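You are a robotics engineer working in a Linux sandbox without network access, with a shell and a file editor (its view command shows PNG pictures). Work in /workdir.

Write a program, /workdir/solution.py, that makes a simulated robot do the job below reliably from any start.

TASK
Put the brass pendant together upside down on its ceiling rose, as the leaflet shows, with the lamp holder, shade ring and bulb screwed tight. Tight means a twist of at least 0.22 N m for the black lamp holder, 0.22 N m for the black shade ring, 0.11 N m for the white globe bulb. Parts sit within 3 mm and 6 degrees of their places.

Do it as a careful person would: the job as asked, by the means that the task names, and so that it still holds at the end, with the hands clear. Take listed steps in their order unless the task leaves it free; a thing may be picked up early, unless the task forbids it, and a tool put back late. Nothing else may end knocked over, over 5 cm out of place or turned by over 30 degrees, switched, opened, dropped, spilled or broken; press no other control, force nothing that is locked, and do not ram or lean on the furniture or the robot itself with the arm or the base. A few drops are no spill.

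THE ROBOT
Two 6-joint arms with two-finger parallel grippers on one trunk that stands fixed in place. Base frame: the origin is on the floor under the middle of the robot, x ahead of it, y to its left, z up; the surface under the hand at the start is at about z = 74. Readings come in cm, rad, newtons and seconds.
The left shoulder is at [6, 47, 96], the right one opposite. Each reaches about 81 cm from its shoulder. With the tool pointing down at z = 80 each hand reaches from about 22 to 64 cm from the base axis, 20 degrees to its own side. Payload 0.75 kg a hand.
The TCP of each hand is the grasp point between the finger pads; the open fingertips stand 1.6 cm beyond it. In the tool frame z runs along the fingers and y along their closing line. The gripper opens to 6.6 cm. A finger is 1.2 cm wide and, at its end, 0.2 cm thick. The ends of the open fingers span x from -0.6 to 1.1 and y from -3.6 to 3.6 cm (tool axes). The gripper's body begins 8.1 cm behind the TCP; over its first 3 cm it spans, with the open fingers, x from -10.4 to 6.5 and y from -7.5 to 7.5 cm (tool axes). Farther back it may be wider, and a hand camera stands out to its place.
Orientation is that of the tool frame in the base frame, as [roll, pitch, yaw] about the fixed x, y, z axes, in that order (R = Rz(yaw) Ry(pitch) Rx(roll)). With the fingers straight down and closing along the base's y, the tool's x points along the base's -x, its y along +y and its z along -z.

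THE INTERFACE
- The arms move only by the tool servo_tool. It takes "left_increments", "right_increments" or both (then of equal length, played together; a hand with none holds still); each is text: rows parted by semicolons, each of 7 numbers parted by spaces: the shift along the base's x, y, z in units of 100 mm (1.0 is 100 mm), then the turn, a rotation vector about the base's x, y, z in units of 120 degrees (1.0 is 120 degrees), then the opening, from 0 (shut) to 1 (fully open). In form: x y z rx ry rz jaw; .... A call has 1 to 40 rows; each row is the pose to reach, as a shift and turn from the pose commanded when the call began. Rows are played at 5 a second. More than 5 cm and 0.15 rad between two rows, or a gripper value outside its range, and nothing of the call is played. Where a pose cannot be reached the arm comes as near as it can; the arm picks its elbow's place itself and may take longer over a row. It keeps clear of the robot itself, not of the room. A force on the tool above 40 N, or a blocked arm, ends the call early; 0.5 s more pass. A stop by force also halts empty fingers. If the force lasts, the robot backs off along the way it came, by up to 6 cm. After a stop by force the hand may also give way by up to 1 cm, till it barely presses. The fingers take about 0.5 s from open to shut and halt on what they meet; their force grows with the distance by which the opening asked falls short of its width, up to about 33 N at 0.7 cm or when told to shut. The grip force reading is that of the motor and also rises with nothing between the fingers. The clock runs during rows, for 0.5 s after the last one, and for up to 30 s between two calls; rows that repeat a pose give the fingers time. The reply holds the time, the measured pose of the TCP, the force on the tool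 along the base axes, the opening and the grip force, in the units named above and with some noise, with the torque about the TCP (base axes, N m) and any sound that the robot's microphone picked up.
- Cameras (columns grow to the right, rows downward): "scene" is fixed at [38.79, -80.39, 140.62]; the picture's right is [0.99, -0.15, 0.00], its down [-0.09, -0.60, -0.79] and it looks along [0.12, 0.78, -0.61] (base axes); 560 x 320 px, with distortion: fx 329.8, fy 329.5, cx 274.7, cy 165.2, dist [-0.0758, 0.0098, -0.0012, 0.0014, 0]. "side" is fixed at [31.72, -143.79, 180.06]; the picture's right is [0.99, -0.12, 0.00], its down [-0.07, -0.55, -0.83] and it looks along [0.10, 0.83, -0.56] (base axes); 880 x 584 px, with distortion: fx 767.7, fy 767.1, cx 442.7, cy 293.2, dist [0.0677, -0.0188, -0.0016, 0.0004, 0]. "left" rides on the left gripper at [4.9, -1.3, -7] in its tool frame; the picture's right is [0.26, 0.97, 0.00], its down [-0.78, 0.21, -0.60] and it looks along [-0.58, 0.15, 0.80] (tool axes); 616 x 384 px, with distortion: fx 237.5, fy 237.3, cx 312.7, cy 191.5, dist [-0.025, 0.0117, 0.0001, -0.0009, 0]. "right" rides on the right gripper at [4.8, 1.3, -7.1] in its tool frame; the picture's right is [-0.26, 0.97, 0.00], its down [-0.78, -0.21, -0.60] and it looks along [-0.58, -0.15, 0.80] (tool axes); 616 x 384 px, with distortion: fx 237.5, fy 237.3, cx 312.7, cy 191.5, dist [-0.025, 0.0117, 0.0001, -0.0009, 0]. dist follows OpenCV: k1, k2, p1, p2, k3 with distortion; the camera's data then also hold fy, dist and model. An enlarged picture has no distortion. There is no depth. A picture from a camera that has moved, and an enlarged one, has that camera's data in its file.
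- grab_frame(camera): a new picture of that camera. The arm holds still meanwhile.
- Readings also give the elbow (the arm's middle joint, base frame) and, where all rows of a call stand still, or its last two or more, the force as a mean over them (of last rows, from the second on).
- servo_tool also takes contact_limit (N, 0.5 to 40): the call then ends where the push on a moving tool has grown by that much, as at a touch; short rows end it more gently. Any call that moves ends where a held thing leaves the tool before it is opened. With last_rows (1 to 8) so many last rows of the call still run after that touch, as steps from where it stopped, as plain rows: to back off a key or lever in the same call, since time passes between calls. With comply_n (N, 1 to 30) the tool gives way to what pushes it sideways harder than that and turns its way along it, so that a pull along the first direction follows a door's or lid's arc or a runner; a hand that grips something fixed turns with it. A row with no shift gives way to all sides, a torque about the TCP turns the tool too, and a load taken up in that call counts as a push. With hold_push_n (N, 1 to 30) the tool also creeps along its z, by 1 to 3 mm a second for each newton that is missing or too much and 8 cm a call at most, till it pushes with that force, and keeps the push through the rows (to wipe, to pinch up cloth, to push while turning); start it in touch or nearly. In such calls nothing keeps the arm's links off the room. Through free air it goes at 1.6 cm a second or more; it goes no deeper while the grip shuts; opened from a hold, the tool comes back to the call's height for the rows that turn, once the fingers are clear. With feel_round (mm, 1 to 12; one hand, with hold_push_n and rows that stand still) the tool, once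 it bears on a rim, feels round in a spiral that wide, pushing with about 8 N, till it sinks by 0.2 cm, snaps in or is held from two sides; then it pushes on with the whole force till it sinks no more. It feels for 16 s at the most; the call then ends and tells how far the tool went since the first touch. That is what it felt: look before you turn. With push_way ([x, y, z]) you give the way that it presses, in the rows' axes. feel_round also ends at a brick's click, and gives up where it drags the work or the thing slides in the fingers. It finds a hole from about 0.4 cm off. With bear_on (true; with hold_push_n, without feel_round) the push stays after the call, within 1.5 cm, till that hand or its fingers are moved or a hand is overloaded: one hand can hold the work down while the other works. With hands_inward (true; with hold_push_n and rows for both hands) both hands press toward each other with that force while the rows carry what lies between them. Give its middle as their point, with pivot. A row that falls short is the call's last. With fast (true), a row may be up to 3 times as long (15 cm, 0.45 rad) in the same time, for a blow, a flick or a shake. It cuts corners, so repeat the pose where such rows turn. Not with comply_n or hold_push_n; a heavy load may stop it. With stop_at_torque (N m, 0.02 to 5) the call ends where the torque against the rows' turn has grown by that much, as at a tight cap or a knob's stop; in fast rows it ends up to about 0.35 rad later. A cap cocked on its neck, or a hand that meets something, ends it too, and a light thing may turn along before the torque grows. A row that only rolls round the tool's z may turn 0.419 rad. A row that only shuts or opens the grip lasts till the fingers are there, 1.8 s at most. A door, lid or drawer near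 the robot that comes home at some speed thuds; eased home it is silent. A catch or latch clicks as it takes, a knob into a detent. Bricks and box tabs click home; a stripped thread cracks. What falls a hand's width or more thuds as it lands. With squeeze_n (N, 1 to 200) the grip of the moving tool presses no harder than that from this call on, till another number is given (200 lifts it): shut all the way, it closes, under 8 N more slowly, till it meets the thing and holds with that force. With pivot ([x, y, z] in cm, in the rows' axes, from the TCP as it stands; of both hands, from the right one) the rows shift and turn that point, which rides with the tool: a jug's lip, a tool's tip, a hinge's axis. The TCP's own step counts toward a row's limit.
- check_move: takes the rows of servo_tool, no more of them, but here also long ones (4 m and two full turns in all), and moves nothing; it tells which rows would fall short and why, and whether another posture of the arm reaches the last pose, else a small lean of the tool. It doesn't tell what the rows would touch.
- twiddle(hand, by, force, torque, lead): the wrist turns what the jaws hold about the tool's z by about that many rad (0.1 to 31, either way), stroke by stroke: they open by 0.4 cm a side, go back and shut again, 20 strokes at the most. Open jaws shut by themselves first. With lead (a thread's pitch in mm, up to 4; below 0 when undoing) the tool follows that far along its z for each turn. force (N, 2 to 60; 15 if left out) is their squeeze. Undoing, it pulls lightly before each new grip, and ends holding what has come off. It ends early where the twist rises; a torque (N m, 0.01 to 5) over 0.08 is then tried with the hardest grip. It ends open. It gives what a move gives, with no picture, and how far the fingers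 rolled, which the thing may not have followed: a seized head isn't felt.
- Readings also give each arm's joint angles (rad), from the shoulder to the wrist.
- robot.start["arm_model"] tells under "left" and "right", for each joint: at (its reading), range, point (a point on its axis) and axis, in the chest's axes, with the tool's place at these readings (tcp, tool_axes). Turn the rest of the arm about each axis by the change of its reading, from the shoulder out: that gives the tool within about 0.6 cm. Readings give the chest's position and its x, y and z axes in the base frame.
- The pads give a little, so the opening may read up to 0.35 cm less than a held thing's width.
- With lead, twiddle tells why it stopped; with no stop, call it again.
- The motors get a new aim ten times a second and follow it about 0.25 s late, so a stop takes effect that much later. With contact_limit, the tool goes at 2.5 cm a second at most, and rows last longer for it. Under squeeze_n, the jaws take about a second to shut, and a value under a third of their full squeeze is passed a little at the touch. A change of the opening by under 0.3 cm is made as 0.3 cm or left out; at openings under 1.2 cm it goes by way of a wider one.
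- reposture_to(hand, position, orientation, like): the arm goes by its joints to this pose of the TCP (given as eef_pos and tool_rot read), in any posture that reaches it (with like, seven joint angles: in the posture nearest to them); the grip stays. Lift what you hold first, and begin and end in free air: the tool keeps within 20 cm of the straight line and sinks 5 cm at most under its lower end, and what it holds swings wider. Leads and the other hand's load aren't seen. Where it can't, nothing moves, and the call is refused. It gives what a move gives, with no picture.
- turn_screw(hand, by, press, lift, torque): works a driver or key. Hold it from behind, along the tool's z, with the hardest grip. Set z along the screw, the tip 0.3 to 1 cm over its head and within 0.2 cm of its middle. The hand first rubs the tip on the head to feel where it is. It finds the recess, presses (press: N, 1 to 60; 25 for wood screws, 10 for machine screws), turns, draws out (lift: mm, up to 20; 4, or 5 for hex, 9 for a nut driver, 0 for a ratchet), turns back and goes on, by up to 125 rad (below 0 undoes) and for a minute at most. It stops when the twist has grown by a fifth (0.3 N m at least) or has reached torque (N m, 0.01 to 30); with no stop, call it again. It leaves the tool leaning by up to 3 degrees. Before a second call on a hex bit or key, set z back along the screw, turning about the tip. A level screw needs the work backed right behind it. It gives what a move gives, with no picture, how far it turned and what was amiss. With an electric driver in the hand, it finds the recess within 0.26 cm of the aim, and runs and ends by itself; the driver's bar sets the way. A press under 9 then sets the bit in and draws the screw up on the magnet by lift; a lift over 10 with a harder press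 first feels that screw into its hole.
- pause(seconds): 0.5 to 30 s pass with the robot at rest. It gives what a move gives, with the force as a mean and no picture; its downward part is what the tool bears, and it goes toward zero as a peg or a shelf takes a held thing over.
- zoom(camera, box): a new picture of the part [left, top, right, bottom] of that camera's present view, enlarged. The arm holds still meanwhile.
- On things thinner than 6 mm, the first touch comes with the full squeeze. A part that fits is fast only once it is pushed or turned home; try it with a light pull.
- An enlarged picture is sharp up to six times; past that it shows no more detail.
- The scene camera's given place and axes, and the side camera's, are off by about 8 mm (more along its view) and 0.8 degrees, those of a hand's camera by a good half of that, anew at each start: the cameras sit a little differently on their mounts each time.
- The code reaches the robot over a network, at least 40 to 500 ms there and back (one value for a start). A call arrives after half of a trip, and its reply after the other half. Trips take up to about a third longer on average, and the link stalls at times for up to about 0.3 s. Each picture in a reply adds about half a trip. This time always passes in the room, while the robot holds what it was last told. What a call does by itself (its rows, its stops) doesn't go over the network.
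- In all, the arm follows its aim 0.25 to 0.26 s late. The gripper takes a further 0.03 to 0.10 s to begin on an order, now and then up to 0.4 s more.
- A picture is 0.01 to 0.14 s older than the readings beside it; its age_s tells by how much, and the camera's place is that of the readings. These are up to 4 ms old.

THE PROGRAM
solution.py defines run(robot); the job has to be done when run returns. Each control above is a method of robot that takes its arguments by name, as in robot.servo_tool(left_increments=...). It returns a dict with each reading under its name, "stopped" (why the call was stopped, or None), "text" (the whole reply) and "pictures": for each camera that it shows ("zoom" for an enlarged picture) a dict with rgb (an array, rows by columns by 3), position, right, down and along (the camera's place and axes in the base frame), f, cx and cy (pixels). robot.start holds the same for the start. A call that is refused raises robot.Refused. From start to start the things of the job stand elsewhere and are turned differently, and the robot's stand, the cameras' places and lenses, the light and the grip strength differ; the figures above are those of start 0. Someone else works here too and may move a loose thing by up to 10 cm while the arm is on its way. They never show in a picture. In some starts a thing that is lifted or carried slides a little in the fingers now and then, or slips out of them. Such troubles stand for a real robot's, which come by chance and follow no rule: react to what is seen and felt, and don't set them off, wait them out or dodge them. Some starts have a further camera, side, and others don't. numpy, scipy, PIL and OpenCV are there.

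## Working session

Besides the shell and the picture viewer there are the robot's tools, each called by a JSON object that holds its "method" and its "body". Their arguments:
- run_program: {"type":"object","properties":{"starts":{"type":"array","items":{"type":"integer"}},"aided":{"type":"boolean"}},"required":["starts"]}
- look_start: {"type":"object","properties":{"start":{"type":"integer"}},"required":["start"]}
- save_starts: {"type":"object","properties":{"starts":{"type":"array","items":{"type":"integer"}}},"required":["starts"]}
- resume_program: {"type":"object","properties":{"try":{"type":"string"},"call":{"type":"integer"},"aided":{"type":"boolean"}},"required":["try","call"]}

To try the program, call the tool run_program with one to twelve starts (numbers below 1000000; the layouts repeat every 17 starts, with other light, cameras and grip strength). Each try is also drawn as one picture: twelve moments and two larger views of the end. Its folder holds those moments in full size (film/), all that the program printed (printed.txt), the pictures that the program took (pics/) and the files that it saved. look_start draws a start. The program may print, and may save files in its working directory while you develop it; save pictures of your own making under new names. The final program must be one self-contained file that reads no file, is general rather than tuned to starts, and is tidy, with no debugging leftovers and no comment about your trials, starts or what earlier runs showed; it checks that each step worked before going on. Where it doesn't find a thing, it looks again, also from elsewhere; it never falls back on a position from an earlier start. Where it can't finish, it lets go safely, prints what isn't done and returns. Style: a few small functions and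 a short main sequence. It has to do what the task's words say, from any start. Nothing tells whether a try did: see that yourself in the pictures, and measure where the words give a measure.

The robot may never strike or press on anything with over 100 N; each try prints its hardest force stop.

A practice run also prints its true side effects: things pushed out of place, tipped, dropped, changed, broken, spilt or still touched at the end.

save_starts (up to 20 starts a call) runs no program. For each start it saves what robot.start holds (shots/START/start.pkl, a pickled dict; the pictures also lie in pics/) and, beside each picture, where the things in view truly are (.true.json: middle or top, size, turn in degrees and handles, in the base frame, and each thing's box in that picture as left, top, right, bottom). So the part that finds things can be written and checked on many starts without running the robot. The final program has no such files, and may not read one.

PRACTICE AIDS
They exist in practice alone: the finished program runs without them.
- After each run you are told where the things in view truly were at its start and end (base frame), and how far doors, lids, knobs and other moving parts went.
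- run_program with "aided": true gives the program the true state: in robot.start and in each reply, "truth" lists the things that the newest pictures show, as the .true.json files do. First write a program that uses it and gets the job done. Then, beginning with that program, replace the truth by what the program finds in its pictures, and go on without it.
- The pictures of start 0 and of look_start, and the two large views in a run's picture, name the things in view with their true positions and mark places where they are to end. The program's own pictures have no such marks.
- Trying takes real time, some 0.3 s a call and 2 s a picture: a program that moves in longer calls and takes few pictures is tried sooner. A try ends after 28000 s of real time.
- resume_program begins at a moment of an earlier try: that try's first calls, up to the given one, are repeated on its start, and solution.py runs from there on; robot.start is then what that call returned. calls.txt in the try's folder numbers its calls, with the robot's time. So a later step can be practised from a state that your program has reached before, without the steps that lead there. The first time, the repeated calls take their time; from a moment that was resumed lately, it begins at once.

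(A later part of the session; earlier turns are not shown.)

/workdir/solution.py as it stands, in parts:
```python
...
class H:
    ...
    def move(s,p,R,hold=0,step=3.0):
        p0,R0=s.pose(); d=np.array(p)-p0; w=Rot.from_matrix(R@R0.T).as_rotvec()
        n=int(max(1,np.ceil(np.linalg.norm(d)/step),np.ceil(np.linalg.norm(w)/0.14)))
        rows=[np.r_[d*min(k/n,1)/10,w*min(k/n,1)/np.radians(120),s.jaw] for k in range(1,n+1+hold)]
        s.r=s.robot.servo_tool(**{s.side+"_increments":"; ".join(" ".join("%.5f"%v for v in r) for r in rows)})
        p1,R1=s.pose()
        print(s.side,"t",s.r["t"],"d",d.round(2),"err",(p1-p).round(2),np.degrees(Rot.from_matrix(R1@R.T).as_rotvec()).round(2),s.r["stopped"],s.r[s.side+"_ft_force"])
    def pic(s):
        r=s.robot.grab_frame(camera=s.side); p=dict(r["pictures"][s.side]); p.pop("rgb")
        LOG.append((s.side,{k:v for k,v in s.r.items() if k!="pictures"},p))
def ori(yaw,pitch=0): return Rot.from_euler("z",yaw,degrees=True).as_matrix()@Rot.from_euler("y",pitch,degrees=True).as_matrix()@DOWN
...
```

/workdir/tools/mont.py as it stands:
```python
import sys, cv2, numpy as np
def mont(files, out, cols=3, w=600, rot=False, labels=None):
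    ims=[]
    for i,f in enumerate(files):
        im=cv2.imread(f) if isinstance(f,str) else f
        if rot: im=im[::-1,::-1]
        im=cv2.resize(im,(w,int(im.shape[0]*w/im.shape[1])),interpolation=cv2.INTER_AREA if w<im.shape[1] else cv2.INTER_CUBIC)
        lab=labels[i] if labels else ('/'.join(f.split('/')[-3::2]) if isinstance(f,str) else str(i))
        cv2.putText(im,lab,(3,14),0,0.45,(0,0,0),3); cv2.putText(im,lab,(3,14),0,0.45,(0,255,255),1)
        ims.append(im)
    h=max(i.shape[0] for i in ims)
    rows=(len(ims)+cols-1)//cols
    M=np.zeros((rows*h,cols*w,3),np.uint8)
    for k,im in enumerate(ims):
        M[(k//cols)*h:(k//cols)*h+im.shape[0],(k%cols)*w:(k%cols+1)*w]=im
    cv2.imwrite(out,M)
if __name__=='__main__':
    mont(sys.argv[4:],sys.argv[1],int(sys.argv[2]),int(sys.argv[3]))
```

```bash
cd /workdir
ls runs/004_start0/pics/*.png | tr '\n' ' ' | sed 's#runs/004_start0/pics/##g'; python3 tools/mont.py tmp/m.png 3 616 runs/004_start0/pics/{007,011,019,023,027,039,087,091}_left.png runs/004_start0/pics/{100,112,132,180}_right.png
```

```text
000_left.png 000_right.png 000_scene.png 000_side.png 001_left.png 002_right.png 008_left.png 013_left.png 017_left.png 022_left.png 027_left.png 032_left.png 037_left.png 042_left.png 047_left.png 051_left.png 056_left.png 061_left.png 065_left.png 070_left.png 074_left.png 079_left.png 084_left.png 088_left.png 093_left.png 097_left.png 102_left.png 107_left.png 112_left.png 118_right.png 123_right.png 127_right.png 132_right.png 137_right.png 142_right.png 146_right.png 151_right.png 155_right.png 160_right.png 164_right.png 169_right.png 173_right.png 177_right.png 182_right.png 186_right.png 191_right.png 195_right.png 199_right.png 204_right.png 208_right.png 213_right.png 217_right.png [ WARN:0@0.008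] global loadsave.cpp:275 findDecoder imread_('runs/004_start0/pics/007_left.png'): can't open/read file: check file path/integrity
Traceback (most recent call last):
  File "/workdir/tools/mont.py", line 18, in <module>
    mont(sys.argv[4:],sys.argv[1],int(sys.argv[2]),int(sys.argv[3]))
    ~~~~^^^^^^^^^^^^^^^^^^^^^^^^^^^^^^^^^^^^^^^^^^^^^^^^^^^^^^^^^^^^
  File "/workdir/tools/mont.py", line 7, in mont
    im=cv2.resize(im,(w,int(im.shape[0]*w/im.shape[1])),interpolation=cv2.INTER_AREA if w<im.shape[1] else cv2.INTER_CUBIC)
                            ^^^^^^^^
AttributeError: 'NoneType' object has no attribute 'shape'
```

View /workdir/tmp/m.png

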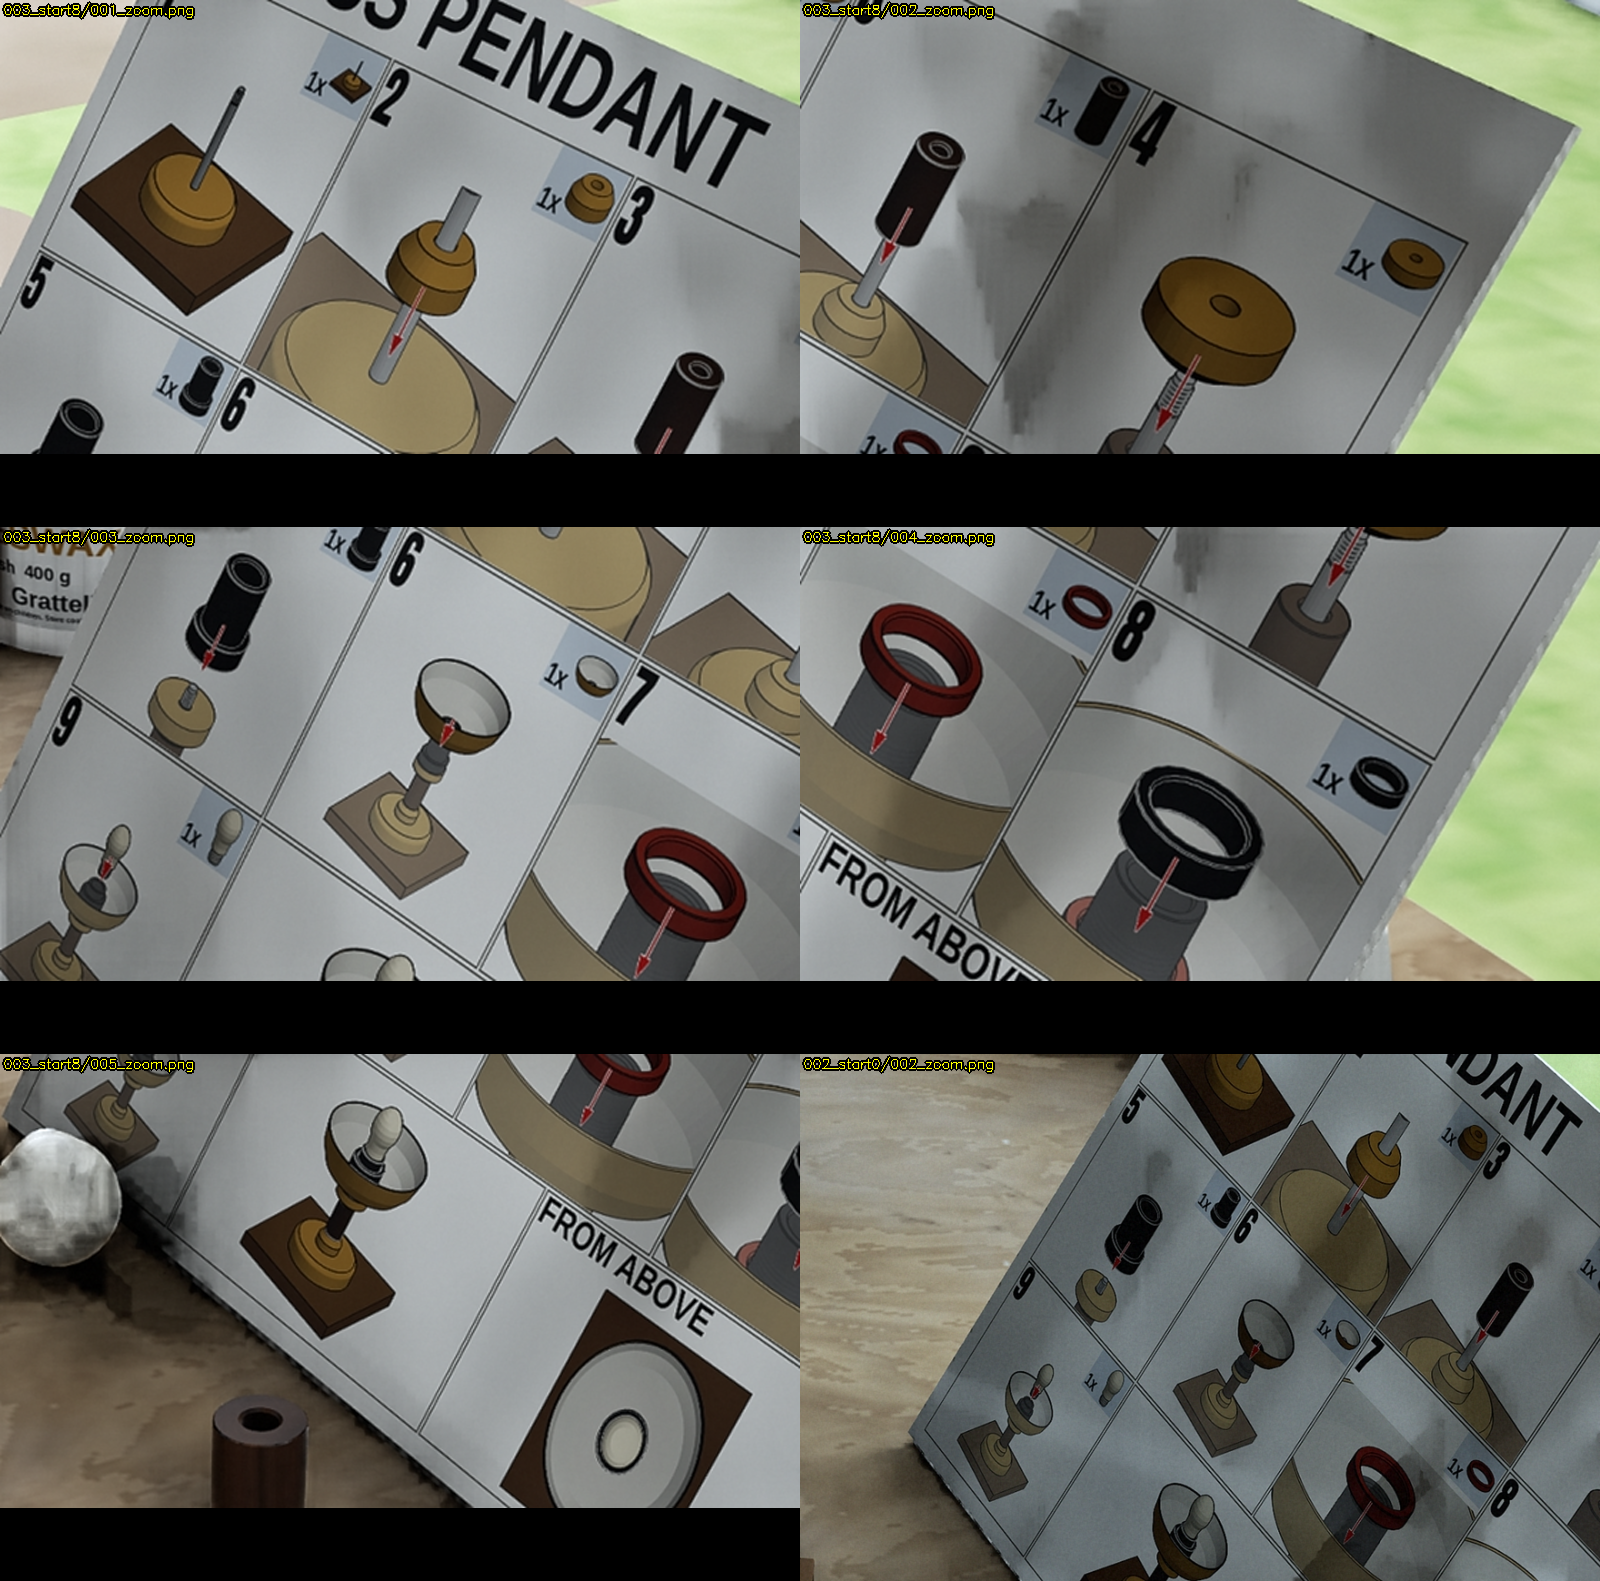

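```bash
cd /workdir; python3 tools/mont.py tmp/m.png 3 520 runs/004_start0/pics/{008,013,022,027,102,112}_left.png runs/004_start0/pics/{118,132,160}_right.png
```

```text
(no output)
```

View /workdir/tmp/m.png

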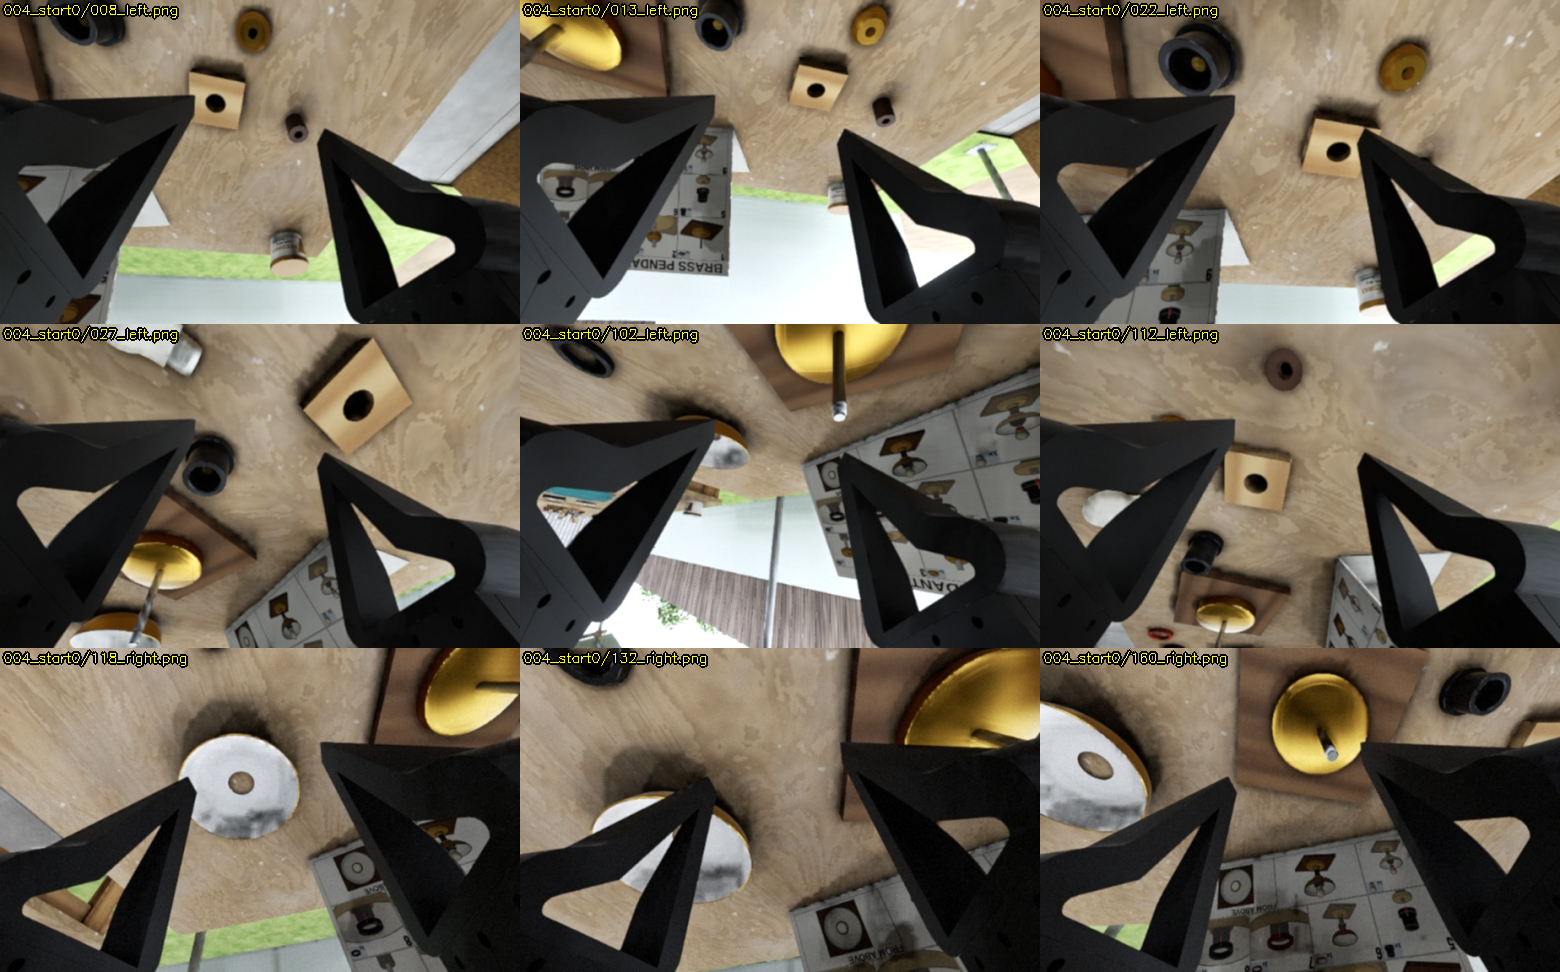

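```bash
cd /workdir; cat > tools/ba0.py <<'EOF'
import sys,pickle,glob,cv2,numpy as np,time
from scipy.spatial.transform import Rotation as Rot
from scipy.optimize import least_squares
from scipy.sparse import lil_matrix
np.set_printoptions(suppress=True,linewidth=200,precision=2)
def K(p): return np.array([[p['f'],0,p['cx']],[0,p.get('fy',p['f']),p['cy']],[0,0,1]])
def proj(p,X):
    x=X[...,0]/X[...,2]; y=X[...,1]/X[...,2]; r=x*x+y*y
    k1,k2,p1,p2,k3=p.get('dist',[0]*5); d=1+r*(k1+r*k2)
    return np.stack([p['f']*(x*d+2*p1*x*y+p2*(r+2*x*x))+p['cx'],p.get('fy',p['f'])*(y*d+p1*(r+2*y*y)+2*p2*x*y)+p['cy']],-1)
def load(run):
    truth,model,LOG=pickle.load(open(run+'/log.pkl','rb'))
    fs=[f for f in sorted(glob.glob(run+'/pics/*.png')) if '/000_' not in f]
    out=[]
    for (side,r,p),f in zip(LOG,fs):
        assert side in f
        p['bgr']=cv2.imread(f); p['R']=np.array([p['right'],p['down'],p['along']]).T; p['R']=Rot.from_matrix(p['R']).as_matrix(); p['side']=side; p['r']=r; p['file']=f
        out.append(p)
    return truth,model,out
if __name__=='__main__':
    run=sys.argv[1]
    truth,model,P=load(run)
    masks={s:cv2.erode((np.median([cv2.cvtColor(p['bgr'],6) for p in P if p['side']==s],0)>85).astype(np.uint8),np.ones((11,11))) for s in('left','right')}
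    sift=cv2.SIFT_create(2500,contrastThreshold=0.02)
    for p in P:
        c=p['position']; h=c[2]-74; res=h/260; n=700
        ctr=c[:2]+p['along'][:2]*h*0.3
        g=(np.arange(n)-n/2)*res
        W=np.stack(list(np.meshgrid(ctr[0]+g,ctr[1]+g))+[np.full((n,n),74.)],-1)
        X=(W-c)@p['R']; uv=proj(p,X).astype(np.float32); uv[X[...,2]<0.3*h]=-10
        im=cv2.remap(p['bgr'],uv,None,cv2.INTER_CUBIC); m=cv2.remap(masks[p['side']],uv,None,0)
        for t in truth:
            m[np.hypot(W[...,0]-t['centre'][0],W[...,1]-t['centre'][1])<t['size'][0]*0.7+2]=0
        f=im.astype(np.float32)+1; m[(f[...,2]<f[...,1]*1.03)]=0
        gr=np.log(f.sum(-1)); mf=m.astype(np.float32)
        gr=(gr-cv2.GaussianBlur(gr*mf,(0,0),12)/(cv2.GaussianBlur(mf,(0,0),12)+1e-3))*mf
        gr=np.clip(128+gr*700,0,255).astype(np.uint8)
        kp,de=sift.detectAndCompute(gr,cv2.erode(m,np.ones((9,9))))
        xy=ctr+(np.array([k.pt for k in kp])-n/2-0.25)*res
        p['xy']=xy; p['de']=de; X=(np.c_[xy,np.full(len(xy),74)]-c)@p['R']; p['ray']=X/np.linalg.norm(X,axis=1)[:,None]
        p['ortho']=gr
    M=[]
    for i in range(len(P)):
        for j in range(i):
            a,b=P[i],P[j]
            near=(np.abs(a['xy'][:,None,0]-b['xy'][None,:,0])<6)&(np.abs(a['xy'][:,None,1]-b['xy'][None,:,1])<6)
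            mm=cv2.BFMatcher().knnMatch(a['de'],b['de'],2,mask=near.astype(np.uint8))
            mm=np.array([(m[0].queryIdx,m[0].trainIdx) for m in mm if len(m)==2 and m[0].distance<0.7*m[1].distance])
            if len(mm)<20: continue
            H,inl=cv2.findHomography(a['xy'][mm[:,0]],b['xy'][mm[:,1]],cv2.RANSAC,0.2)
            if H is None or inl.sum()<20: continue
            mm=mm[inl.ravel()>0]; mm=mm[np.random.permutation(len(mm))[:60]]
            M.append((np.full(len(mm),i),np.full(len(mm),j),a['ray'][mm[:,0]],b['ray'][mm[:,1]]))
    I,J,A,B=[np.concatenate(x) for x in zip(*M)]
    print(len(M),'pairs',len(I))
    R0=np.array([p['R'] for p in P]); C0=np.array([p['position'] for p in P]); N=len(P)
    def poses(x):
        x=x.reshape(N,6); return Rot.from_rotvec(x[:,:3]).as_matrix()@R0,C0+x[:,3:]
    def res(x):
        R,C=poses(x)
        def hit(i,r):
            d=np.einsum('nij,nj->ni',R[i],r); t=(74-C[i,2])/d[:,2]; return C[i,:2]+d[:,:2]*t[:,None],t
        (a,ta),(b,tb)=hit(I,A),hit(J,B)
        return np.r_[((a-b)/np.hypot(ta,tb)[:,None]*237).ravel(),(x.reshape(N,6)*[2,2,2,.1,.1,.1]).ravel()]
    x=np.zeros(6*N)
    from scipy.sparse import csr_matrix
    for it in range(12):
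        r=res(x); Jm=np.zeros((len(r),6*N),np.float32)
        for k in range(6*N):
            d=np.zeros(6*N); d[k]=1e-5; Jm[:,k]=(res(x+d)-r)/1e-5
        w=1/(1+(r/(0.5 if it>3 else 10))**2); w[-6*N:]=1
        Js=csr_matrix(Jm).astype(float); 
        x-=np.linalg.solve((Js.T@Js.multiply(w[:,None])).toarray(),Js.T@(w*r))
        if it>6: break
    print('median resid px',np.median(abs(res(x)[:-6*N])))
    R,C=poses(x)
    for k,p in enumerate(P):
        p['Rt']=R[k]; p['Ct']=C[k]; s=p['side']
        dR=R[k]@R0[k].T; tcp=np.array(p['r'][s+'_eef_pos']); tt=C[k]+dR@(tcp-C0[k])
        print(s[0],k,'n',((I==k)|(J==k)).sum(),'q',np.array(p['r'][s+'_joint angles'])[[0,1,3,4,5,6]],'dTCP',tt-tcp,'dRot',np.degrees(Rot.from_matrix(dR).as_rotvec()))
    pickle.dump((truth,model,[{k:v for k,v in p.items() if k not in('de','ortho','bgr')} for p in P]),open(run+'/ba.pkl','wb'))
EOF
time python3 tools/ba0.py runs/004_start0
```

```text
267 pairs 11508
median resid px 0.13740393257157718
l 0 n 689 q [0.53 0.2  1.47 0.   1.49 0.53] dTCP [-0.62  0.1   0.3 ] dRot [ 3.55 -2.06  0.9 ]
r 1 n 0 q [0.91 0.3  1.28 0.   1.58 0.91] dTCP [0. 0. 0.] dRot [0. 0. 0.]
l 2 n 600 q [0.41 0.27 1.59 0.   1.28 0.41] dTCP [-0.91  0.23  0.43] dRot [ 3.5  -1.6   0.17]
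l 3 n 856 q [ 0.78  0.15  1.8  -0.3   0.96  0.93] dTCP [-0.51 -0.23  0.69] dRot [ 2.93 -2.68 -0.06]
l 4 n 1211 q [0.65 0.66 1.04 0.   1.44 0.65] dTCP [-0.33  0.47  0.4 ] dRot [ 3.29 -2.39  0.75]
l 5 n 928 q [0.61 0.53 1.49 0.   1.12 0.6 ] dTCP [-0.45  0.22  0.49] dRot [ 3.13 -2.05 -0.36]
l 6 n 727 q [ 0.61  0.53  1.49 -0.    1.12 -0.44] dTCP [-0.29 -0.16  0.47] dRot [ 2.92 -1.9  -0.38]
l 7 n 603 q [ 0.61  0.53  1.48 -0.    1.13 -1.49] dTCP [-0.59 -0.52  0.47] dRot [ 2.97 -1.62 -0.37]
l 8 n 810 q [ 0.61  0.54  1.48 -0.    1.13 -0.44] dTCP [-0.27 -0.2   0.49] dRot [ 2.95 -1.85 -0.37]
l 9 n 1018 q [0.61 0.54 1.48 0.01 1.13 0.61] dTCP [-0.42  0.24  0.52] dRot [ 3.1  -2.03 -0.36]
l 10 n 1166 q [ 0.78  1.09  0.23 -0.    1.8   0.79] dTCP [-0.22  0.7   0.31] dRot [ 2.86 -2.73  2.24]
l 11 n 970 q [ 0.79  1.06  0.28 -0.    1.77  0.74] dTCP [-0.17  0.65  0.29] dRot [ 2.9  -2.77  2.16]
l 12 n 959 q [ 0.79  1.1   0.21 -0.    1.8   0.72] dTCP [-0.2   0.69  0.28] dRot [ 2.88 -2.77  2.14]
l 13 n 780 q [ 0.79  1.07  0.26 -0.    1.78  0.7 ] dTCP [-0.17  0.65  0.29] dRot [ 2.89 -2.73  2.21]
l 14 n 859 q [0.8  1.09 0.23 0.   1.79 0.67] dTCP [-0.19  0.66  0.27] dRot [ 2.85 -2.79  2.16]
l 15 n 805 q [0.8  1.11 0.2  0.   1.8  0.65] dTCP [-0.13  0.62  0.27] dRot [ 2.91 -2.72  2.14]
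l 16 n 759 q [0.8  1.1  0.22 0.01 1.79 0.62] dTCP [-0.12  0.62  0.27] dRot [ 2.88 -2.75  2.11]
l 17 n 728 q [0.81 1.11 0.21 0.   1.79 0.6 ] dTCP [-0.1   0.61  0.28] dRot [ 2.86 -2.75  2.12]
l 18 n 755 q [0.81 1.12 0.2  0.   1.8  0.58] dTCP [-0.04  0.6   0.27] dRot [ 2.9  -2.64  2.12]
l 19 n 779 q [0.81 1.11 0.21 0.   1.79 0.56] dTCP [0.   0.58 0.27] dRot [ 2.91 -2.66  2.13]
l 20 n 970 q [0.81 1.11 0.21 0.01 1.79 0.49] dTCP [0.03 0.56 0.24] dRot [ 2.93 -2.61  2.13]
l 21 n 1134 q [0.82 1.07 0.29 0.01 1.75 0.28] dTCP [0.18 0.39 0.26] dRot [ 2.97 -2.56  2.13]
l 22 n 0 q [ 0.95  0.69  1.12 -0.07  0.72  0.12] dTCP [0. 0. 0.] dRot [0. 0. 0.]
l 23 n 658 q [0.91 0.36 1.6  0.01 1.17 0.56] dTCP [ 0.32 -0.22  0.37] dRot [ 2.48 -2.89 -0.18]
l 24 n 930 q [ 0.24  0.62  1.27 -0.01  1.25 -1.33] dTCP [-1.27 -0.26  0.55] dRot [ 3.6  -0.59  0.1 ]
r 25 n 37 q [0.41 0.28 1.57 0.   1.29 0.41] dTCP [ 0.    0.98 -0.72] dRot [4.61 2.3  0.51]
r 26 n 37 q [ 0.78  0.15  1.8  -0.3   0.96  0.93] dTCP [-0.45 -0.    0.21] dRot [3.72 1.92 0.19]
r 27 n 0 q [0.65 0.66 1.04 0.   1.44 0.65] dTCP [0. 0. 0.] dRot [0. 0. 0.]
r 28 n 48 q [0.61 0.53 1.49 0.   1.12 0.61] dTCP [-0.24  0.75 -0.26] dRot [5.43 1.86 0.73]
r 29 n 84 q [ 0.6   0.53  1.48  0.    1.13 -0.44] dTCP [0.61 1.03 0.26] dRot [2.77 1.85 0.79]
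r 30 n 22 q [ 0.6   0.54  1.48  0.    1.13 -1.49] dTCP [0.57 0.63 0.41] dRot [2.01 3.75 1.44]
r 31 n 84 q [ 0.6   0.54  1.48  0.    1.13 -0.44] dTCP [0.74 1.12 0.19] dRot [2.56 2.27 0.9 ]
r 32 n 48 q [0.61 0.53 1.48 0.   1.13 0.61] dTCP [-0.23  0.74 -0.23] dRot [5.45 2.05 0.74]
r 33 n 96 q [0.75 1.03 0.26 0.   1.84 0.75] dTCP [0.7  0.62 0.01] dRot [1.81 1.86 3.23]
r 34 n 27 q [0.76 1.07 0.22 0.01 1.85 0.51] dTCP [-0.84 -0.04 -0.53] dRot [-0.07  6.7  -0.44]
r 35 n 27 q [0.76 1.07 0.22 0.01 1.85 0.44] dTCP [-0.89 -0.04 -0.52] dRot [-0.06  6.76 -0.4 ]
r 36 n 158 q [0.76 1.08 0.23 0.01 1.83 0.26] dTCP [0.58 0.64 0.06] dRot [2.22 2.52 3.35]
r 37 n 181 q [0.76 1.08 0.25 0.01 1.81 0.22] dTCP [0.59 0.66 0.1 ] dRot [2.24 2.6  3.18]
r 38 n 288 q [0.77 1.08 0.28 0.01 1.79 0.13] dTCP [0.52 0.66 0.1 ] dRot [2.3  2.63 3.09]
r 39 n 567 q [ 0.76  1.08  0.23  0.01  1.82 -0.02] dTCP [0.33 0.75 0.06] dRot [2.19 2.58 3.22]
r 40 n 655 q [ 0.76  1.08  0.23  0.01  1.82 -0.03] dTCP [0.38 0.72 0.08] dRot [2.27 2.67 3.26]
r 41 n 413 q [ 0.76  1.08  0.24  0.01  1.8  -0.05] dTCP [0.33 0.73 0.08] dRot [2.22 2.63 3.17]
r 42 n 338 q [ 0.76  1.09  0.23  0.01  1.81 -0.06] dTCP [0.36 0.68 0.09] dRot [2.3  2.67 3.21]
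r 43 n 167 q [ 0.77  1.1   0.22  0.01  1.81 -0.4 ] dTCP [0.17 0.67 0.1 ] dRot [2.25 2.99 3.2 ]
r 44 n 0 q [ 0.77  1.1   0.21  0.02  1.81 -0.95] dTCP [0. 0. 0.] dRot [0. 0. 0.]
r 45 n 0 q [ 0.83  0.44  1.56  0.05  0.54 -0.08] dTCP [0. 0. 0.] dRot [0. 0. 0.]
r 46 n 45 q [0.91 0.37 1.6  0.01 1.17 0.56] dTCP [1.03 0.26 0.2 ] dRot [1.27 2.57 1.06]
r 47 n 0 q [ 0.24  0.61  1.27  0.    1.25 -1.33] dTCP [0. 0. 0.] dRot [0. 0. 0.]
real	0m18.909s
user	0m21.270s
sys	0m1.237s
```

```bash
cd /workdir; cat > tools/kin0.py <<'EOF'
import sys,pickle,numpy as np
from scipy.spatial.transform import Rotation as Rot
from scipy.optimize import least_squares
np.set_printoptions(suppress=True,linewidth=200,precision=2)
truth,model,P=pickle.load(open(sys.argv[1]+'/ba.pkl','rb')); s=sys.argv[2]
m=model[s]; idx=[0,1,3,4,5,6]
def fk(q):
    R=np.eye(3); t=np.array([0,0,96.]); A=[];O=[]
    for k in idx:
        a=np.array(m['axis'][k]); a/=np.linalg.norm(a); o=np.array(m['point'][k])
        A.append(R@a); O.append(R@o+t)
        r=Rot.from_rotvec(a*(q[k]-m['at'][k])).as_matrix(); t=t+R@(o-r@o); R=R@r
    return R@np.array(m['tool_axes']).T,R@np.array(m['tcp'])+t,np.array(A),np.array(O)
P=[p for p in P if p['side']==s and np.abs(p['Ct']-p['position']).max()>1e-4]
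rows=[];ys=[]
for p in P:
    q=p['r'][s+'_joint angles']; R,t,A,O=fk(q); tcp=np.array(p['r'][s+'_eef_pos']); Rr=Rot.from_euler('xyz',p['r'][s+'_tool_rot']).as_matrix()
    print('fk-read',t-tcp,np.degrees(Rot.from_matrix(R@Rr.T).as_rotvec()),'cam in tool',Rr.T@(p['position']-tcp),(Rr.T@p['R'])[:,2]*100)
    dR=p['Rt']@p['R'].T; y=np.r_[p['Ct']+dR@(tcp-p['position'])-tcp,Rot.from_matrix(dR).as_rotvec()*20]
    Jq=np.r_[np.cross(A,t-O).T,A.T*20]*0.01745
    tau=np.array([sum(w*np.cross(c-O[k],[0,0,-1])@A[k] for w,c,j in((1,O[2],2),(1,O[4],4),(1,O[5],6)) if j>k) for k in range(6)])/100
    E=np.eye(3)
    Jt=np.block([[R,0*E],[0*E,R*20*.01745]]); Jb=np.block([[E,np.cross(E,t-O[0]).T*.01745],[0*E,E*20*.01745]]); Jw=np.r_[0*E,E*20*.01745]
    rows.append(dict(q=Jq,g=(Jq*tau)[:,1:5],tool=Jt,base=Jb,w=Jw,scale=Jq*np.array(q)[idx])); ys.append(y)
y=np.concatenate(ys)
for keys in (['q','tool'],['q','g','tool'],['q','g','tool','base'],['q','g','tool','base','w'],['q','g','tool','base','scale']):
    J=np.vstack([np.hstack([r[k] for k in keys]) for r in rows])
    x=np.linalg.solve(J.T@J+np.eye(J.shape[1])*0.03**2,J.T@y); r=(y-J@x).reshape(-1,6)
    print(keys,'rms cm',r[:,:3].std(0),'deg',np.degrees(r[:,3:].std(0)/20)); i=0
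    for k in keys: n=rows[0][k].shape[1]; print('    ',k,x[i:i+n]); i+=n
    if len(keys)==4: print(r*[1,1,1,2.865,2.865,2.865])
EOF
python3 tools/kin0.py runs/004_start0 left
```

```text
fk-read [0.01 0.02 0.02] [-0.05  0.03  0.09] cam in tool [ 4.89 -1.24 -6.88] [-57.52  15.34  80.35]
fk-read [0.02 0.01 0.02] [ 0.02 -0.02  0.05] cam in tool [ 4.89 -1.26 -6.9 ] [-57.56  15.39  80.31]
fk-read [-0.01 -0.02  0.02] [-0.13 -0.06  0.03] cam in tool [ 4.98 -1.22 -6.89] [-57.61  15.33  80.29]
fk-read [-0.   -0.03  0.02] [ 0.01 -0.02  0.05] cam in tool [ 4.93 -1.27 -6.9 ] [-57.62  15.36  80.27]
fk-read [-0.02 -0.04  0.04] [ 0.05 -0.09 -0.09] cam in tool [ 4.93 -1.22 -6.91] [-57.69  15.37  80.22]
fk-read [-0.01  0.08 -0.02] [0.14 0.09 0.15] cam in tool [ 4.94 -1.3  -6.91] [-57.52  15.29  80.36]
fk-read [-0.02 -0.04  0.02] [-0.06  0.   -0.05] cam in tool [ 4.95 -1.3  -6.87] [-57.7   15.16  80.26]
fk-read [ 0.03  0.02 -0.04] [-0.01 -0.    0.03] cam in tool [ 4.95 -1.29 -6.87] [-57.61  15.26  80.3 ]
fk-read [0.06 0.03 0.05] [-0.08 -0.04  0.08] cam in tool [ 4.91 -1.23 -6.9 ] [-57.57  15.29  80.33]
fk-read [ 0.02 -0.02 -0.  ] [-0.03  0.01  0.12] cam in tool [ 4.89 -1.25 -6.87] [-57.54  15.4   80.32]
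fk-read [-0.01 -0.   -0.05] [ 0.13 -0.04  0.01] cam in tool [ 4.97 -1.23 -6.77] [-57.44  15.54  80.37]
fk-read [ 0.02 -0.01 -0.05] [0.04 0.03 0.06] cam in tool [ 4.9  -1.26 -6.86] [-57.52  15.36  80.35]
fk-read [0.02 0.03 0.01] [ 0.03 -0.13  0.01] cam in tool [ 4.94 -1.24 -6.87] [-57.67  15.35  80.24]
fk-read [-0.    0.02 -0.  ] [-0.06  0.08  0.07] cam in tool [ 4.91 -1.23 -6.9 ] [-57.56  15.3   80.33]
fk-read [ 0.01  0.01 -0.01] [ 0.02 -0.04  0.07] cam in tool [ 4.93 -1.24 -6.78] [-57.53  15.17  80.37]
fk-read [0.06 0.03 0.  ] [ 0.05 -0.02  0.09] cam in tool [ 4.89 -1.23 -6.9 ] [-57.58  15.4   80.3 ]
fk-read [ 0.02 -0.01 -0.05] [-0.01  0.08 -0.  ] cam in tool [ 4.91 -1.23 -6.88] [-57.47  15.27  80.4 ]
fk-read [ 0.03 -0.02  0.02] [ 0.05 -0.14 -0.  ] cam in tool [ 4.92 -1.27 -6.9 ] [-57.64  15.24  80.29]
fk-read [ 0.04 -0.03 -0.  ] [-0.01 -0.03 -0.  ] cam in tool [ 4.92 -1.26 -6.89] [-57.49  15.25  80.39]
fk-read [ 0.02 -0.01 -0.04] [-0.01 -0.    0.03] cam in tool [ 4.92 -1.25 -6.89] [-57.56  15.26  80.34]
fk-read [ 0.   -0.    0.03] [-0.05 -0.06  0.02] cam in tool [ 4.97 -1.26 -6.79] [-57.53  15.39  80.34]
fk-read [ 0.03 -0.01  0.04] [-0.    0.    0.08] cam in tool [ 4.93 -1.27 -6.88] [-57.49  15.41  80.36]
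fk-read [ 0.01 -0.04 -0.04] [ 0.03  0.02 -0.07] cam in tool [ 4.94 -1.29 -6.89] [-57.66  15.3   80.26]
['q', 'tool'] rms cm [0.31 0.36 0.14] deg [0.34 0.3  0.06]
     q [ 1.42 -0.51  0.21 -3.68  1.49  1.32]
     tool [-0.29  0.15 -0.01  0.03 -0.99 -1.32]
['q', 'g', 'tool'] rms cm [0.29 0.37 0.05] deg [0.37 0.23 0.07]
     q [ 1.41 -2.38 -2.48 -3.78  1.79  1.31]
     g [0.89 5.1  5.33 0.  ]
     tool [-0.35  0.06  0.51  0.1  -0.83 -1.31]
['q', 'g', 'tool', 'base'] rms cm [0.08 0.14 0.06] deg [0.09 0.1  0.11]
     q [-0.73  0.57 -2.25 -3.58  1.81 -0.12]
     g [ 0.02  1.25  0.5  -0.7 ]
     tool [-0.41  0.38 -0.91  0.23 -0.26  0.12]
     base [-2.27 -1.92 -1.11  0.16 -0.63  0.73]
[[ 0.15 -0.3  -0.19  0.1  -0.13  0.  ]
 [-0.03 -0.27 -0.08  0.08 -0.13 -0.03]
 [ 0.08 -0.12 -0.07 -0.14  0.14 -0.4 ]
 [ 0.01 -0.08  0.   -0.   -0.06  0.01]
 [-0.12 -0.09  0.09  0.08  0.01 -0.04]
 [-0.08  0.08  0.06 -0.02 -0.17 -0.07]
 [ 0.02  0.1   0.06 -0.2  -0.16 -0.07]
 [-0.07  0.04  0.08  0.01 -0.12 -0.06]
 [-0.1  -0.07  0.12  0.06  0.02 -0.03]
 [-0.    0.06  0.   -0.15 -0.01  0.09]
 [-0.01  0.03 -0.02 -0.11 -0.03  0.12]
 [-0.03  0.07 -0.02 -0.1  -0.05 -0.  ]
 [-0.02  0.06 -0.01 -0.09  0.    0.13]
 [-0.06  0.08 -0.02 -0.1  -0.06  0.05]
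 [-0.01  0.05 -0.01 -0.03  0.   -0.01]
 [-0.03  0.07 -0.01 -0.06 -0.02  0.01]
 [-0.02  0.08  0.   -0.07 -0.02  0.01]
 [ 0.03  0.08 -0.01 -0.01  0.1  -0.01]
 [ 0.05  0.08 -0.01  0.01  0.09  0.02]
 [ 0.05  0.1  -0.03  0.05  0.11  0.03]
 [ 0.12  0.07 -0.01  0.09  0.14  0.2 ]
 [ 0.17  0.2   0.07 -0.06  0.01 -0.03]
 [-0.1  -0.34  0.01  0.21 -0.22 -0.  ]]
['q', 'g', 'tool', 'base', 'w'] rms cm [0.04 0.09 0.07] deg [0.09 0.13 0.16]
     q [-0.68 -0.36 -2.93 -3.71  3.42  0.57]
     g [-0.35  2.35 -0.12 -0.57]
     tool [-0.35  0.39 -1.27  0.18 -0.15 -0.57]
     base [-1.86 -2.18 -0.76  1.28  1.33  0.68]
     w [-1.37 -2.12 -1.29]
['q', 'g', 'tool', 'base', 'scale'] rms cm [0.05 0.03 0.03] deg [0.08 0.06 0.15]
     q [-0.23  1.58  0.02 -3.63  1.82  0.  ]
     g [-0.45  0.08  0.01 -0.63]
     tool [-0.3   0.36 -1.03  0.2  -0.24 -0.  ]
     base [-2.22 -1.7  -0.74  0.32 -0.34  0.23]
     scale [-1.18 -0.77 -0.95 -0.1  -0.68 -0.16]
```

```bash
cd /workdir
python3 - <<'EOF'
s=open('/workdir/solution.py').read()
s=s[:s.index('def run')].replace('print(s.side','0 and print(s.side')+'''
def zoom_at(robot,cam,p,P,half):
    X=(np.array(P)-p["position"]); x,y,z=X@p["right"],X@p["down"],X@p["along"]; r=(x*x+y*y)/z/z; d=1+p["dist"][0]*r+p["dist"][1]*r*r
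    u,v=p["cx"]+p["f"]*x/z*d,p["cy"]+p["f"]*y/z*d; h=p["f"]*half/z; H,W=p["rgb"].shape[:2]
    try: robot.zoom(camera=cam,box=[max(0,int(u-h)),max(0,int(v-h)),min(W,int(u+h)),min(H,int(v+h))])
    except robot.Refused as e: print(e)
def run(robot):
    L,R=H(robot,"left"),H(robot,"right")
    pics=robot.start["pictures"]
    for t in robot.start["truth"]:
        if "leaflet" not in t["name"]: zoom_at(robot,"side",pics["side"],t["centre"],max(t["size"])*0.6+1)
    for h,sg in ((L,1),(R,-1)):
        for k in range(2): h.move([45,55*sg,86],ori(0,20))
        for j in (1,0.5,0):
            h.jaw=j; h.move([45,55*sg,86],ori(0,20),hold=4); h.pic(); print(h.r[h.side+"_opening"]); robot.zoom(camera=h.side,box=[200,80,420,220])
        h.jaw=1
    for yaw in (0,-90,90):
        for k in range(3): R.move([40,-50,95],ori(yaw))
        R.pic()
        zoom_at(robot,"side",pics["side"],[40,-50,104],15)
    pickle.dump((robot.start["truth"],robot.start["arm_model"],LOG),open("log.pkl","wb"))
'''
open('/workdir/solution.py','w').write(s)
import pickle,numpy as np
from scipy.spatial.transform import Rotation as Rot
np.set_printoptions(suppress=True,linewidth=200,precision=2)
for k in range(17):
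    d=pickle.load(open(f'/workdir/shots/{k}/start.pkl','rb')); P=d['pictures']
    o=[]
    for s in('left','right'):
        R=Rot.from_euler('xyz',d[s+'_tool_rot']).as_matrix(); p=P[s]
        o+= [R.T@(p['position']-d[s+'_eef_pos']),R.T@p['along'],R.T@p['right'],p['f'],p['rgb'].shape[:2]]
    print(k,*o,d['left_eef_pos'],d['right_eef_pos'],d['arm_model']['left']['point'][1],d['chest position'][2])
EOF
```

```text
0 [ 4.89 -1.25 -6.88] [-0.58  0.15  0.8 ] [ 0.26  0.97 -0.  ] 237.5 (384, 616) [ 4.75  1.29 -7.09] [-0.58 -0.15  0.8 ] [-0.26  0.97  0.  ] 237.5 (384, 616) [41.61, 26.01, 101.42] [33.08, -12.11, 102.61] [6.0, 47.0, 0.0] 95.99
1 [ 4.83 -1.25 -6.99] [-0.58  0.15  0.8 ] [0.26 0.97 0.  ] 237.5 (384, 616) [ 4.81  1.31 -7.08] [-0.58 -0.15  0.8 ] [-0.25  0.97  0.  ] 237.5 (384, 616) [26.78, 10.94, 107.33] [30.95, -17.02, 106.51] [6.0, 47.0, 0.0] 96.01
2 [ 4.84 -1.31 -6.96] [-0.58  0.15  0.8 ] [ 0.26  0.97 -0.  ] 237.5 (384, 616) [ 4.84  1.29 -7.07] [-0.58 -0.15  0.8 ] [-0.25  0.97 -0.  ] 237.5 (384, 616) [34.69, 5.84, 95.86] [39.21, -28.82, 98.52] [6.0, 47.0, 0.0] 95.98
3 [ 4.8  -1.21 -6.96] [-0.58  0.15  0.8 ] [0.26 0.97 0.  ] 237.5 (384, 616) [ 4.79  1.26 -7.1 ] [-0.58 -0.15  0.8 ] [-0.26  0.97 -0.  ] 237.5 (384, 616) [28.38, 5.21, 104.24] [38.44, -26.64, 106.98] [6.0, 47.0, 0.0] 96.0
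4 [ 4.76 -1.21 -7.01] [-0.58  0.15  0.8 ] [ 0.25  0.97 -0.  ] 237.5 (384, 616) [ 4.78  1.26 -7.1 ] [-0.58 -0.15  0.8 ] [-0.26  0.97 -0.  ] 237.5 (384, 616) [27.95, 6.98, 108.32] [30.96, -16.98, 105.56] [6.0, 47.0, 0.0] 95.99
5 [ 4.76 -1.27 -6.95] [-0.58  0.15  0.8 ] [0.26 0.97 0.  ] 237.5 (384, 616) [ 4.8   1.25 -7.09] [-0.58 -0.15  0.8 ] [-0.26  0.97  0.  ] 237.5 (384, 616) [32.98, 12.6, 103.83] [32.45, -13.95, 105.18] [6.0, 47.0, 0.0] 96.0
6 [ 4.85 -1.27 -6.97] [-0.58  0.15  0.8 ] [0.26 0.97 0.  ] 237.5 (384, 616) [ 4.82  1.28 -7.1 ] [-0.58 -0.15  0.8 ] [-0.25  0.97  0.  ] 237.5 (384, 616) [35.5, 21.96, 107.17] [33.04, -12.19, 102.37] [6.0, 47.0, 0.0] 96.0
7 [ 4.78 -1.23 -6.99] [-0.58  0.15  0.8 ] [ 0.26  0.97 -0.  ] 237.5 (384, 616) [ 4.78  1.26 -7.1 ] [-0.58 -0.15  0.8 ] [-0.26  0.97 -0.  ] 237.5 (384, 616) [32.25, 14.42, 100.23] [31.94, -15.03, 106.77] [6.0, 47.0, 0.0] 96.0
8 [ 4.85 -1.24 -6.98] [-0.58  0.15  0.8 ] [0.25 0.97 0.  ] 237.5 (384, 616) [ 4.84  1.29 -7.09] [-0.58 -0.15  0.8 ] [-0.26  0.97 -0.  ] 237.5 (384, 616) [37.29, 18.8, 101.71] [26.97, -10.26, 107.1] [6.0, 47.0, 0.0] 96.0
9 [ 4.79 -1.24 -6.95] [-0.58  0.15  0.8 ] [ 0.26  0.97 -0.  ] 237.5 (384, 616) [ 4.76  1.26 -7.07] [-0.58 -0.15  0.8 ] [-0.26  0.97  0.  ] 237.5 (384, 616) [37.57, 18.02, 98.26] [33.41, -11.17, 101.3] [6.0, 47.0, 0.0] 96.0
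10 [ 4.86 -1.27 -6.97] [-0.58  0.15  0.8 ] [0.25 0.97 0.  ] 237.5 (384, 616) [ 4.81  1.32 -7.08] [-0.58 -0.16  0.8 ] [-0.26  0.97  0.  ] 237.5 (384, 616) [33.55, 10.76, 98.67] [32.99, -12.45, 98.95] [6.0, 47.0, 0.0] 95.99
11 [ 4.84 -1.21 -7.02] [-0.58  0.15  0.8 ] [ 0.26  0.97 -0.  ] 237.5 (384, 616) [ 4.83  1.28 -7.1 ] [-0.58 -0.15  0.8 ] [-0.26  0.97 -0.  ] 237.5 (384, 616) [31.2, 16.54, 106.56] [32.67, -13.33, 98.98] [6.0, 47.0, 0.0] 95.99
12 [ 4.74 -1.27 -6.94] [-0.58  0.15  0.8 ] [0.26 0.97 0.  ] 237.5 (384, 616) [ 4.81  1.21 -7.07] [-0.58 -0.15  0.8 ] [-0.26  0.97 -0.  ] 237.5 (384, 616) [33.06, 12.3, 98.09] [27.76, -7.78, 107.12] [6.0, 47.0, 0.0] 96.0
13 [ 4.79 -1.25 -6.98] [-0.58  0.15  0.8 ] [0.26 0.97 0.  ] 237.5 (384, 616) [ 4.76  1.28 -7.09] [-0.58 -0.15  0.8 ] [-0.26  0.97  0.  ] 237.5 (384, 616) [33.9, 9.59, 102.71] [39.34, -27.93, 100.74] [6.0, 47.0, 0.0] 95.99
14 [ 4.83 -1.22 -6.97] [-0.58  0.15  0.8 ] [0.26 0.97 0.  ] 237.5 (384, 616) [ 4.79  1.29 -7.09] [-0.58 -0.15  0.8 ] [-0.25  0.97 -0.  ] 237.5 (384, 616) [40.68, 24.31, 100.22] [32.05, -14.76, 102.37] [6.0, 47.0, 0.0] 96.02
15 [ 4.76 -1.23 -6.94] [-0.58  0.15  0.8 ] [ 0.26  0.97 -0.  ] 237.5 (384, 616) [ 4.78  1.27 -7.12] [-0.58 -0.15  0.8 ] [-0.25  0.97 -0.  ] 237.5 (384, 616) [26.5, 11.53, 106.53] [41.0, -24.19, 98.66] [6.0, 47.0, 0.0] 95.99
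16 [ 4.77 -1.23 -7.  ] [-0.57  0.15  0.8 ] [ 0.26  0.97 -0.  ] 237.5 (384, 616) [ 4.81  1.27 -7.09] [-0.58 -0.15  0.8 ] [-0.26  0.97  0.  ] 237.5 (384, 616) [36.82, 19.55, 102.43] [27.02, -9.95, 107.63] [6.0, 47.0, 0.0] 96.0
```

{"method": "run_program", "body": {"starts": [0], "aided": true}}

```text
start 0: the program ran to its end; ended at 46 s after 47 calls; force stops 0; side effects: none; picture: runs/005_start0/film.png
truly, at the start (base frame, cm): pendant ceiling rose middle [49.1, -4.7, 80.0], turned -102.0 degrees; small brass collar middle [43.0, 29.5, 74.8], turned -169.0 degrees; walnut sleeve middle [53.5, 38.1, 76.0], turned 104.0 degrees; wide brass boss middle [30.4, 1.9, 74.8], turned -114.0 degrees; brass dome shade middle [54.3, -35.0, 76.1], turned -168.0 degrees; red heat washer middle [33.2, -22.5, 74.4], turned -59.0 degrees; black lamp holder middle [45.4, 12.5, 76.3], turned -36.0 degrees; black shade ring middle [35.1, -31.6, 74.6], turned -104.0 degrees; white globe bulb middle [36.1, 19.0, 76.0], turned 86.0 degrees; bulb block middle [52.0, 26.0, 75.0], turned -90.0 degrees
truly, at the end (base frame, cm): pendant ceiling rose middle [49.1, -4.7, 80.0], turned -102.0 degrees; small brass collar middle [43.0, 29.5, 74.8], turned -169.0 degrees; walnut sleeve middle [53.5, 38.1, 76.0], turned 104.0 degrees; wide brass boss middle [30.4, 1.9, 74.8], turned -114.0 degrees; brass dome shade middle [54.3, -35.0, 76.1], turned -168.0 degrees; red heat washer middle [33.2, -22.5, 74.4], turned -59.0 degrees; black lamp holder middle [45.4, 12.5, 76.3], turned -36.0 degrees; black shade ring middle [35.1, -31.6, 74.6], turned -104.0 degrees; white globe bulb middle [36.1, 19.0, 76.0], turned 86.0 degrees; bulb block middle [52.0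, 26.0, 75.0], turned -90.0 degrees; beeswax tub middle [88.0, 47.0, 77.7], turned -76.0 degrees
6.61
3.29
0.0
6.61
3.29
0.0
```

```bash
cd /workdir; ls runs/005_start0/pics/*.png | tr '\n' ' ' | sed 's#runs/005_start0/pics/##g'; F=($(ls runs/005_start0/pics/*.png | grep -v /000_)); python3 tools/mont.py tmp/m.png 3 600 ${F[10]} ${F[12]} ${F[14]} ${F[11]} ${F[13]} ${F[15]} ${F[23]} ${F[25]} ${F[27]}
```

```text
000_left.png 000_right.png 000_scene.png 000_side.png 001_zoom.png 002_zoom.png 003_zoom.png 004_zoom.png 005_zoom.png 006_zoom.png 007_zoom.png 008_zoom.png 009_zoom.png 010_zoom.png 015_left.png 016_zoom.png 019_left.png 020_zoom.png 022_left.png 023_zoom.png 028_right.png 029_zoom.png 032_right.png 033_zoom.png 035_right.png 036_zoom.png 041_right.png 042_zoom.png 047_right.png 048_zoom.png 053_right.png 054_zoom.png 
```

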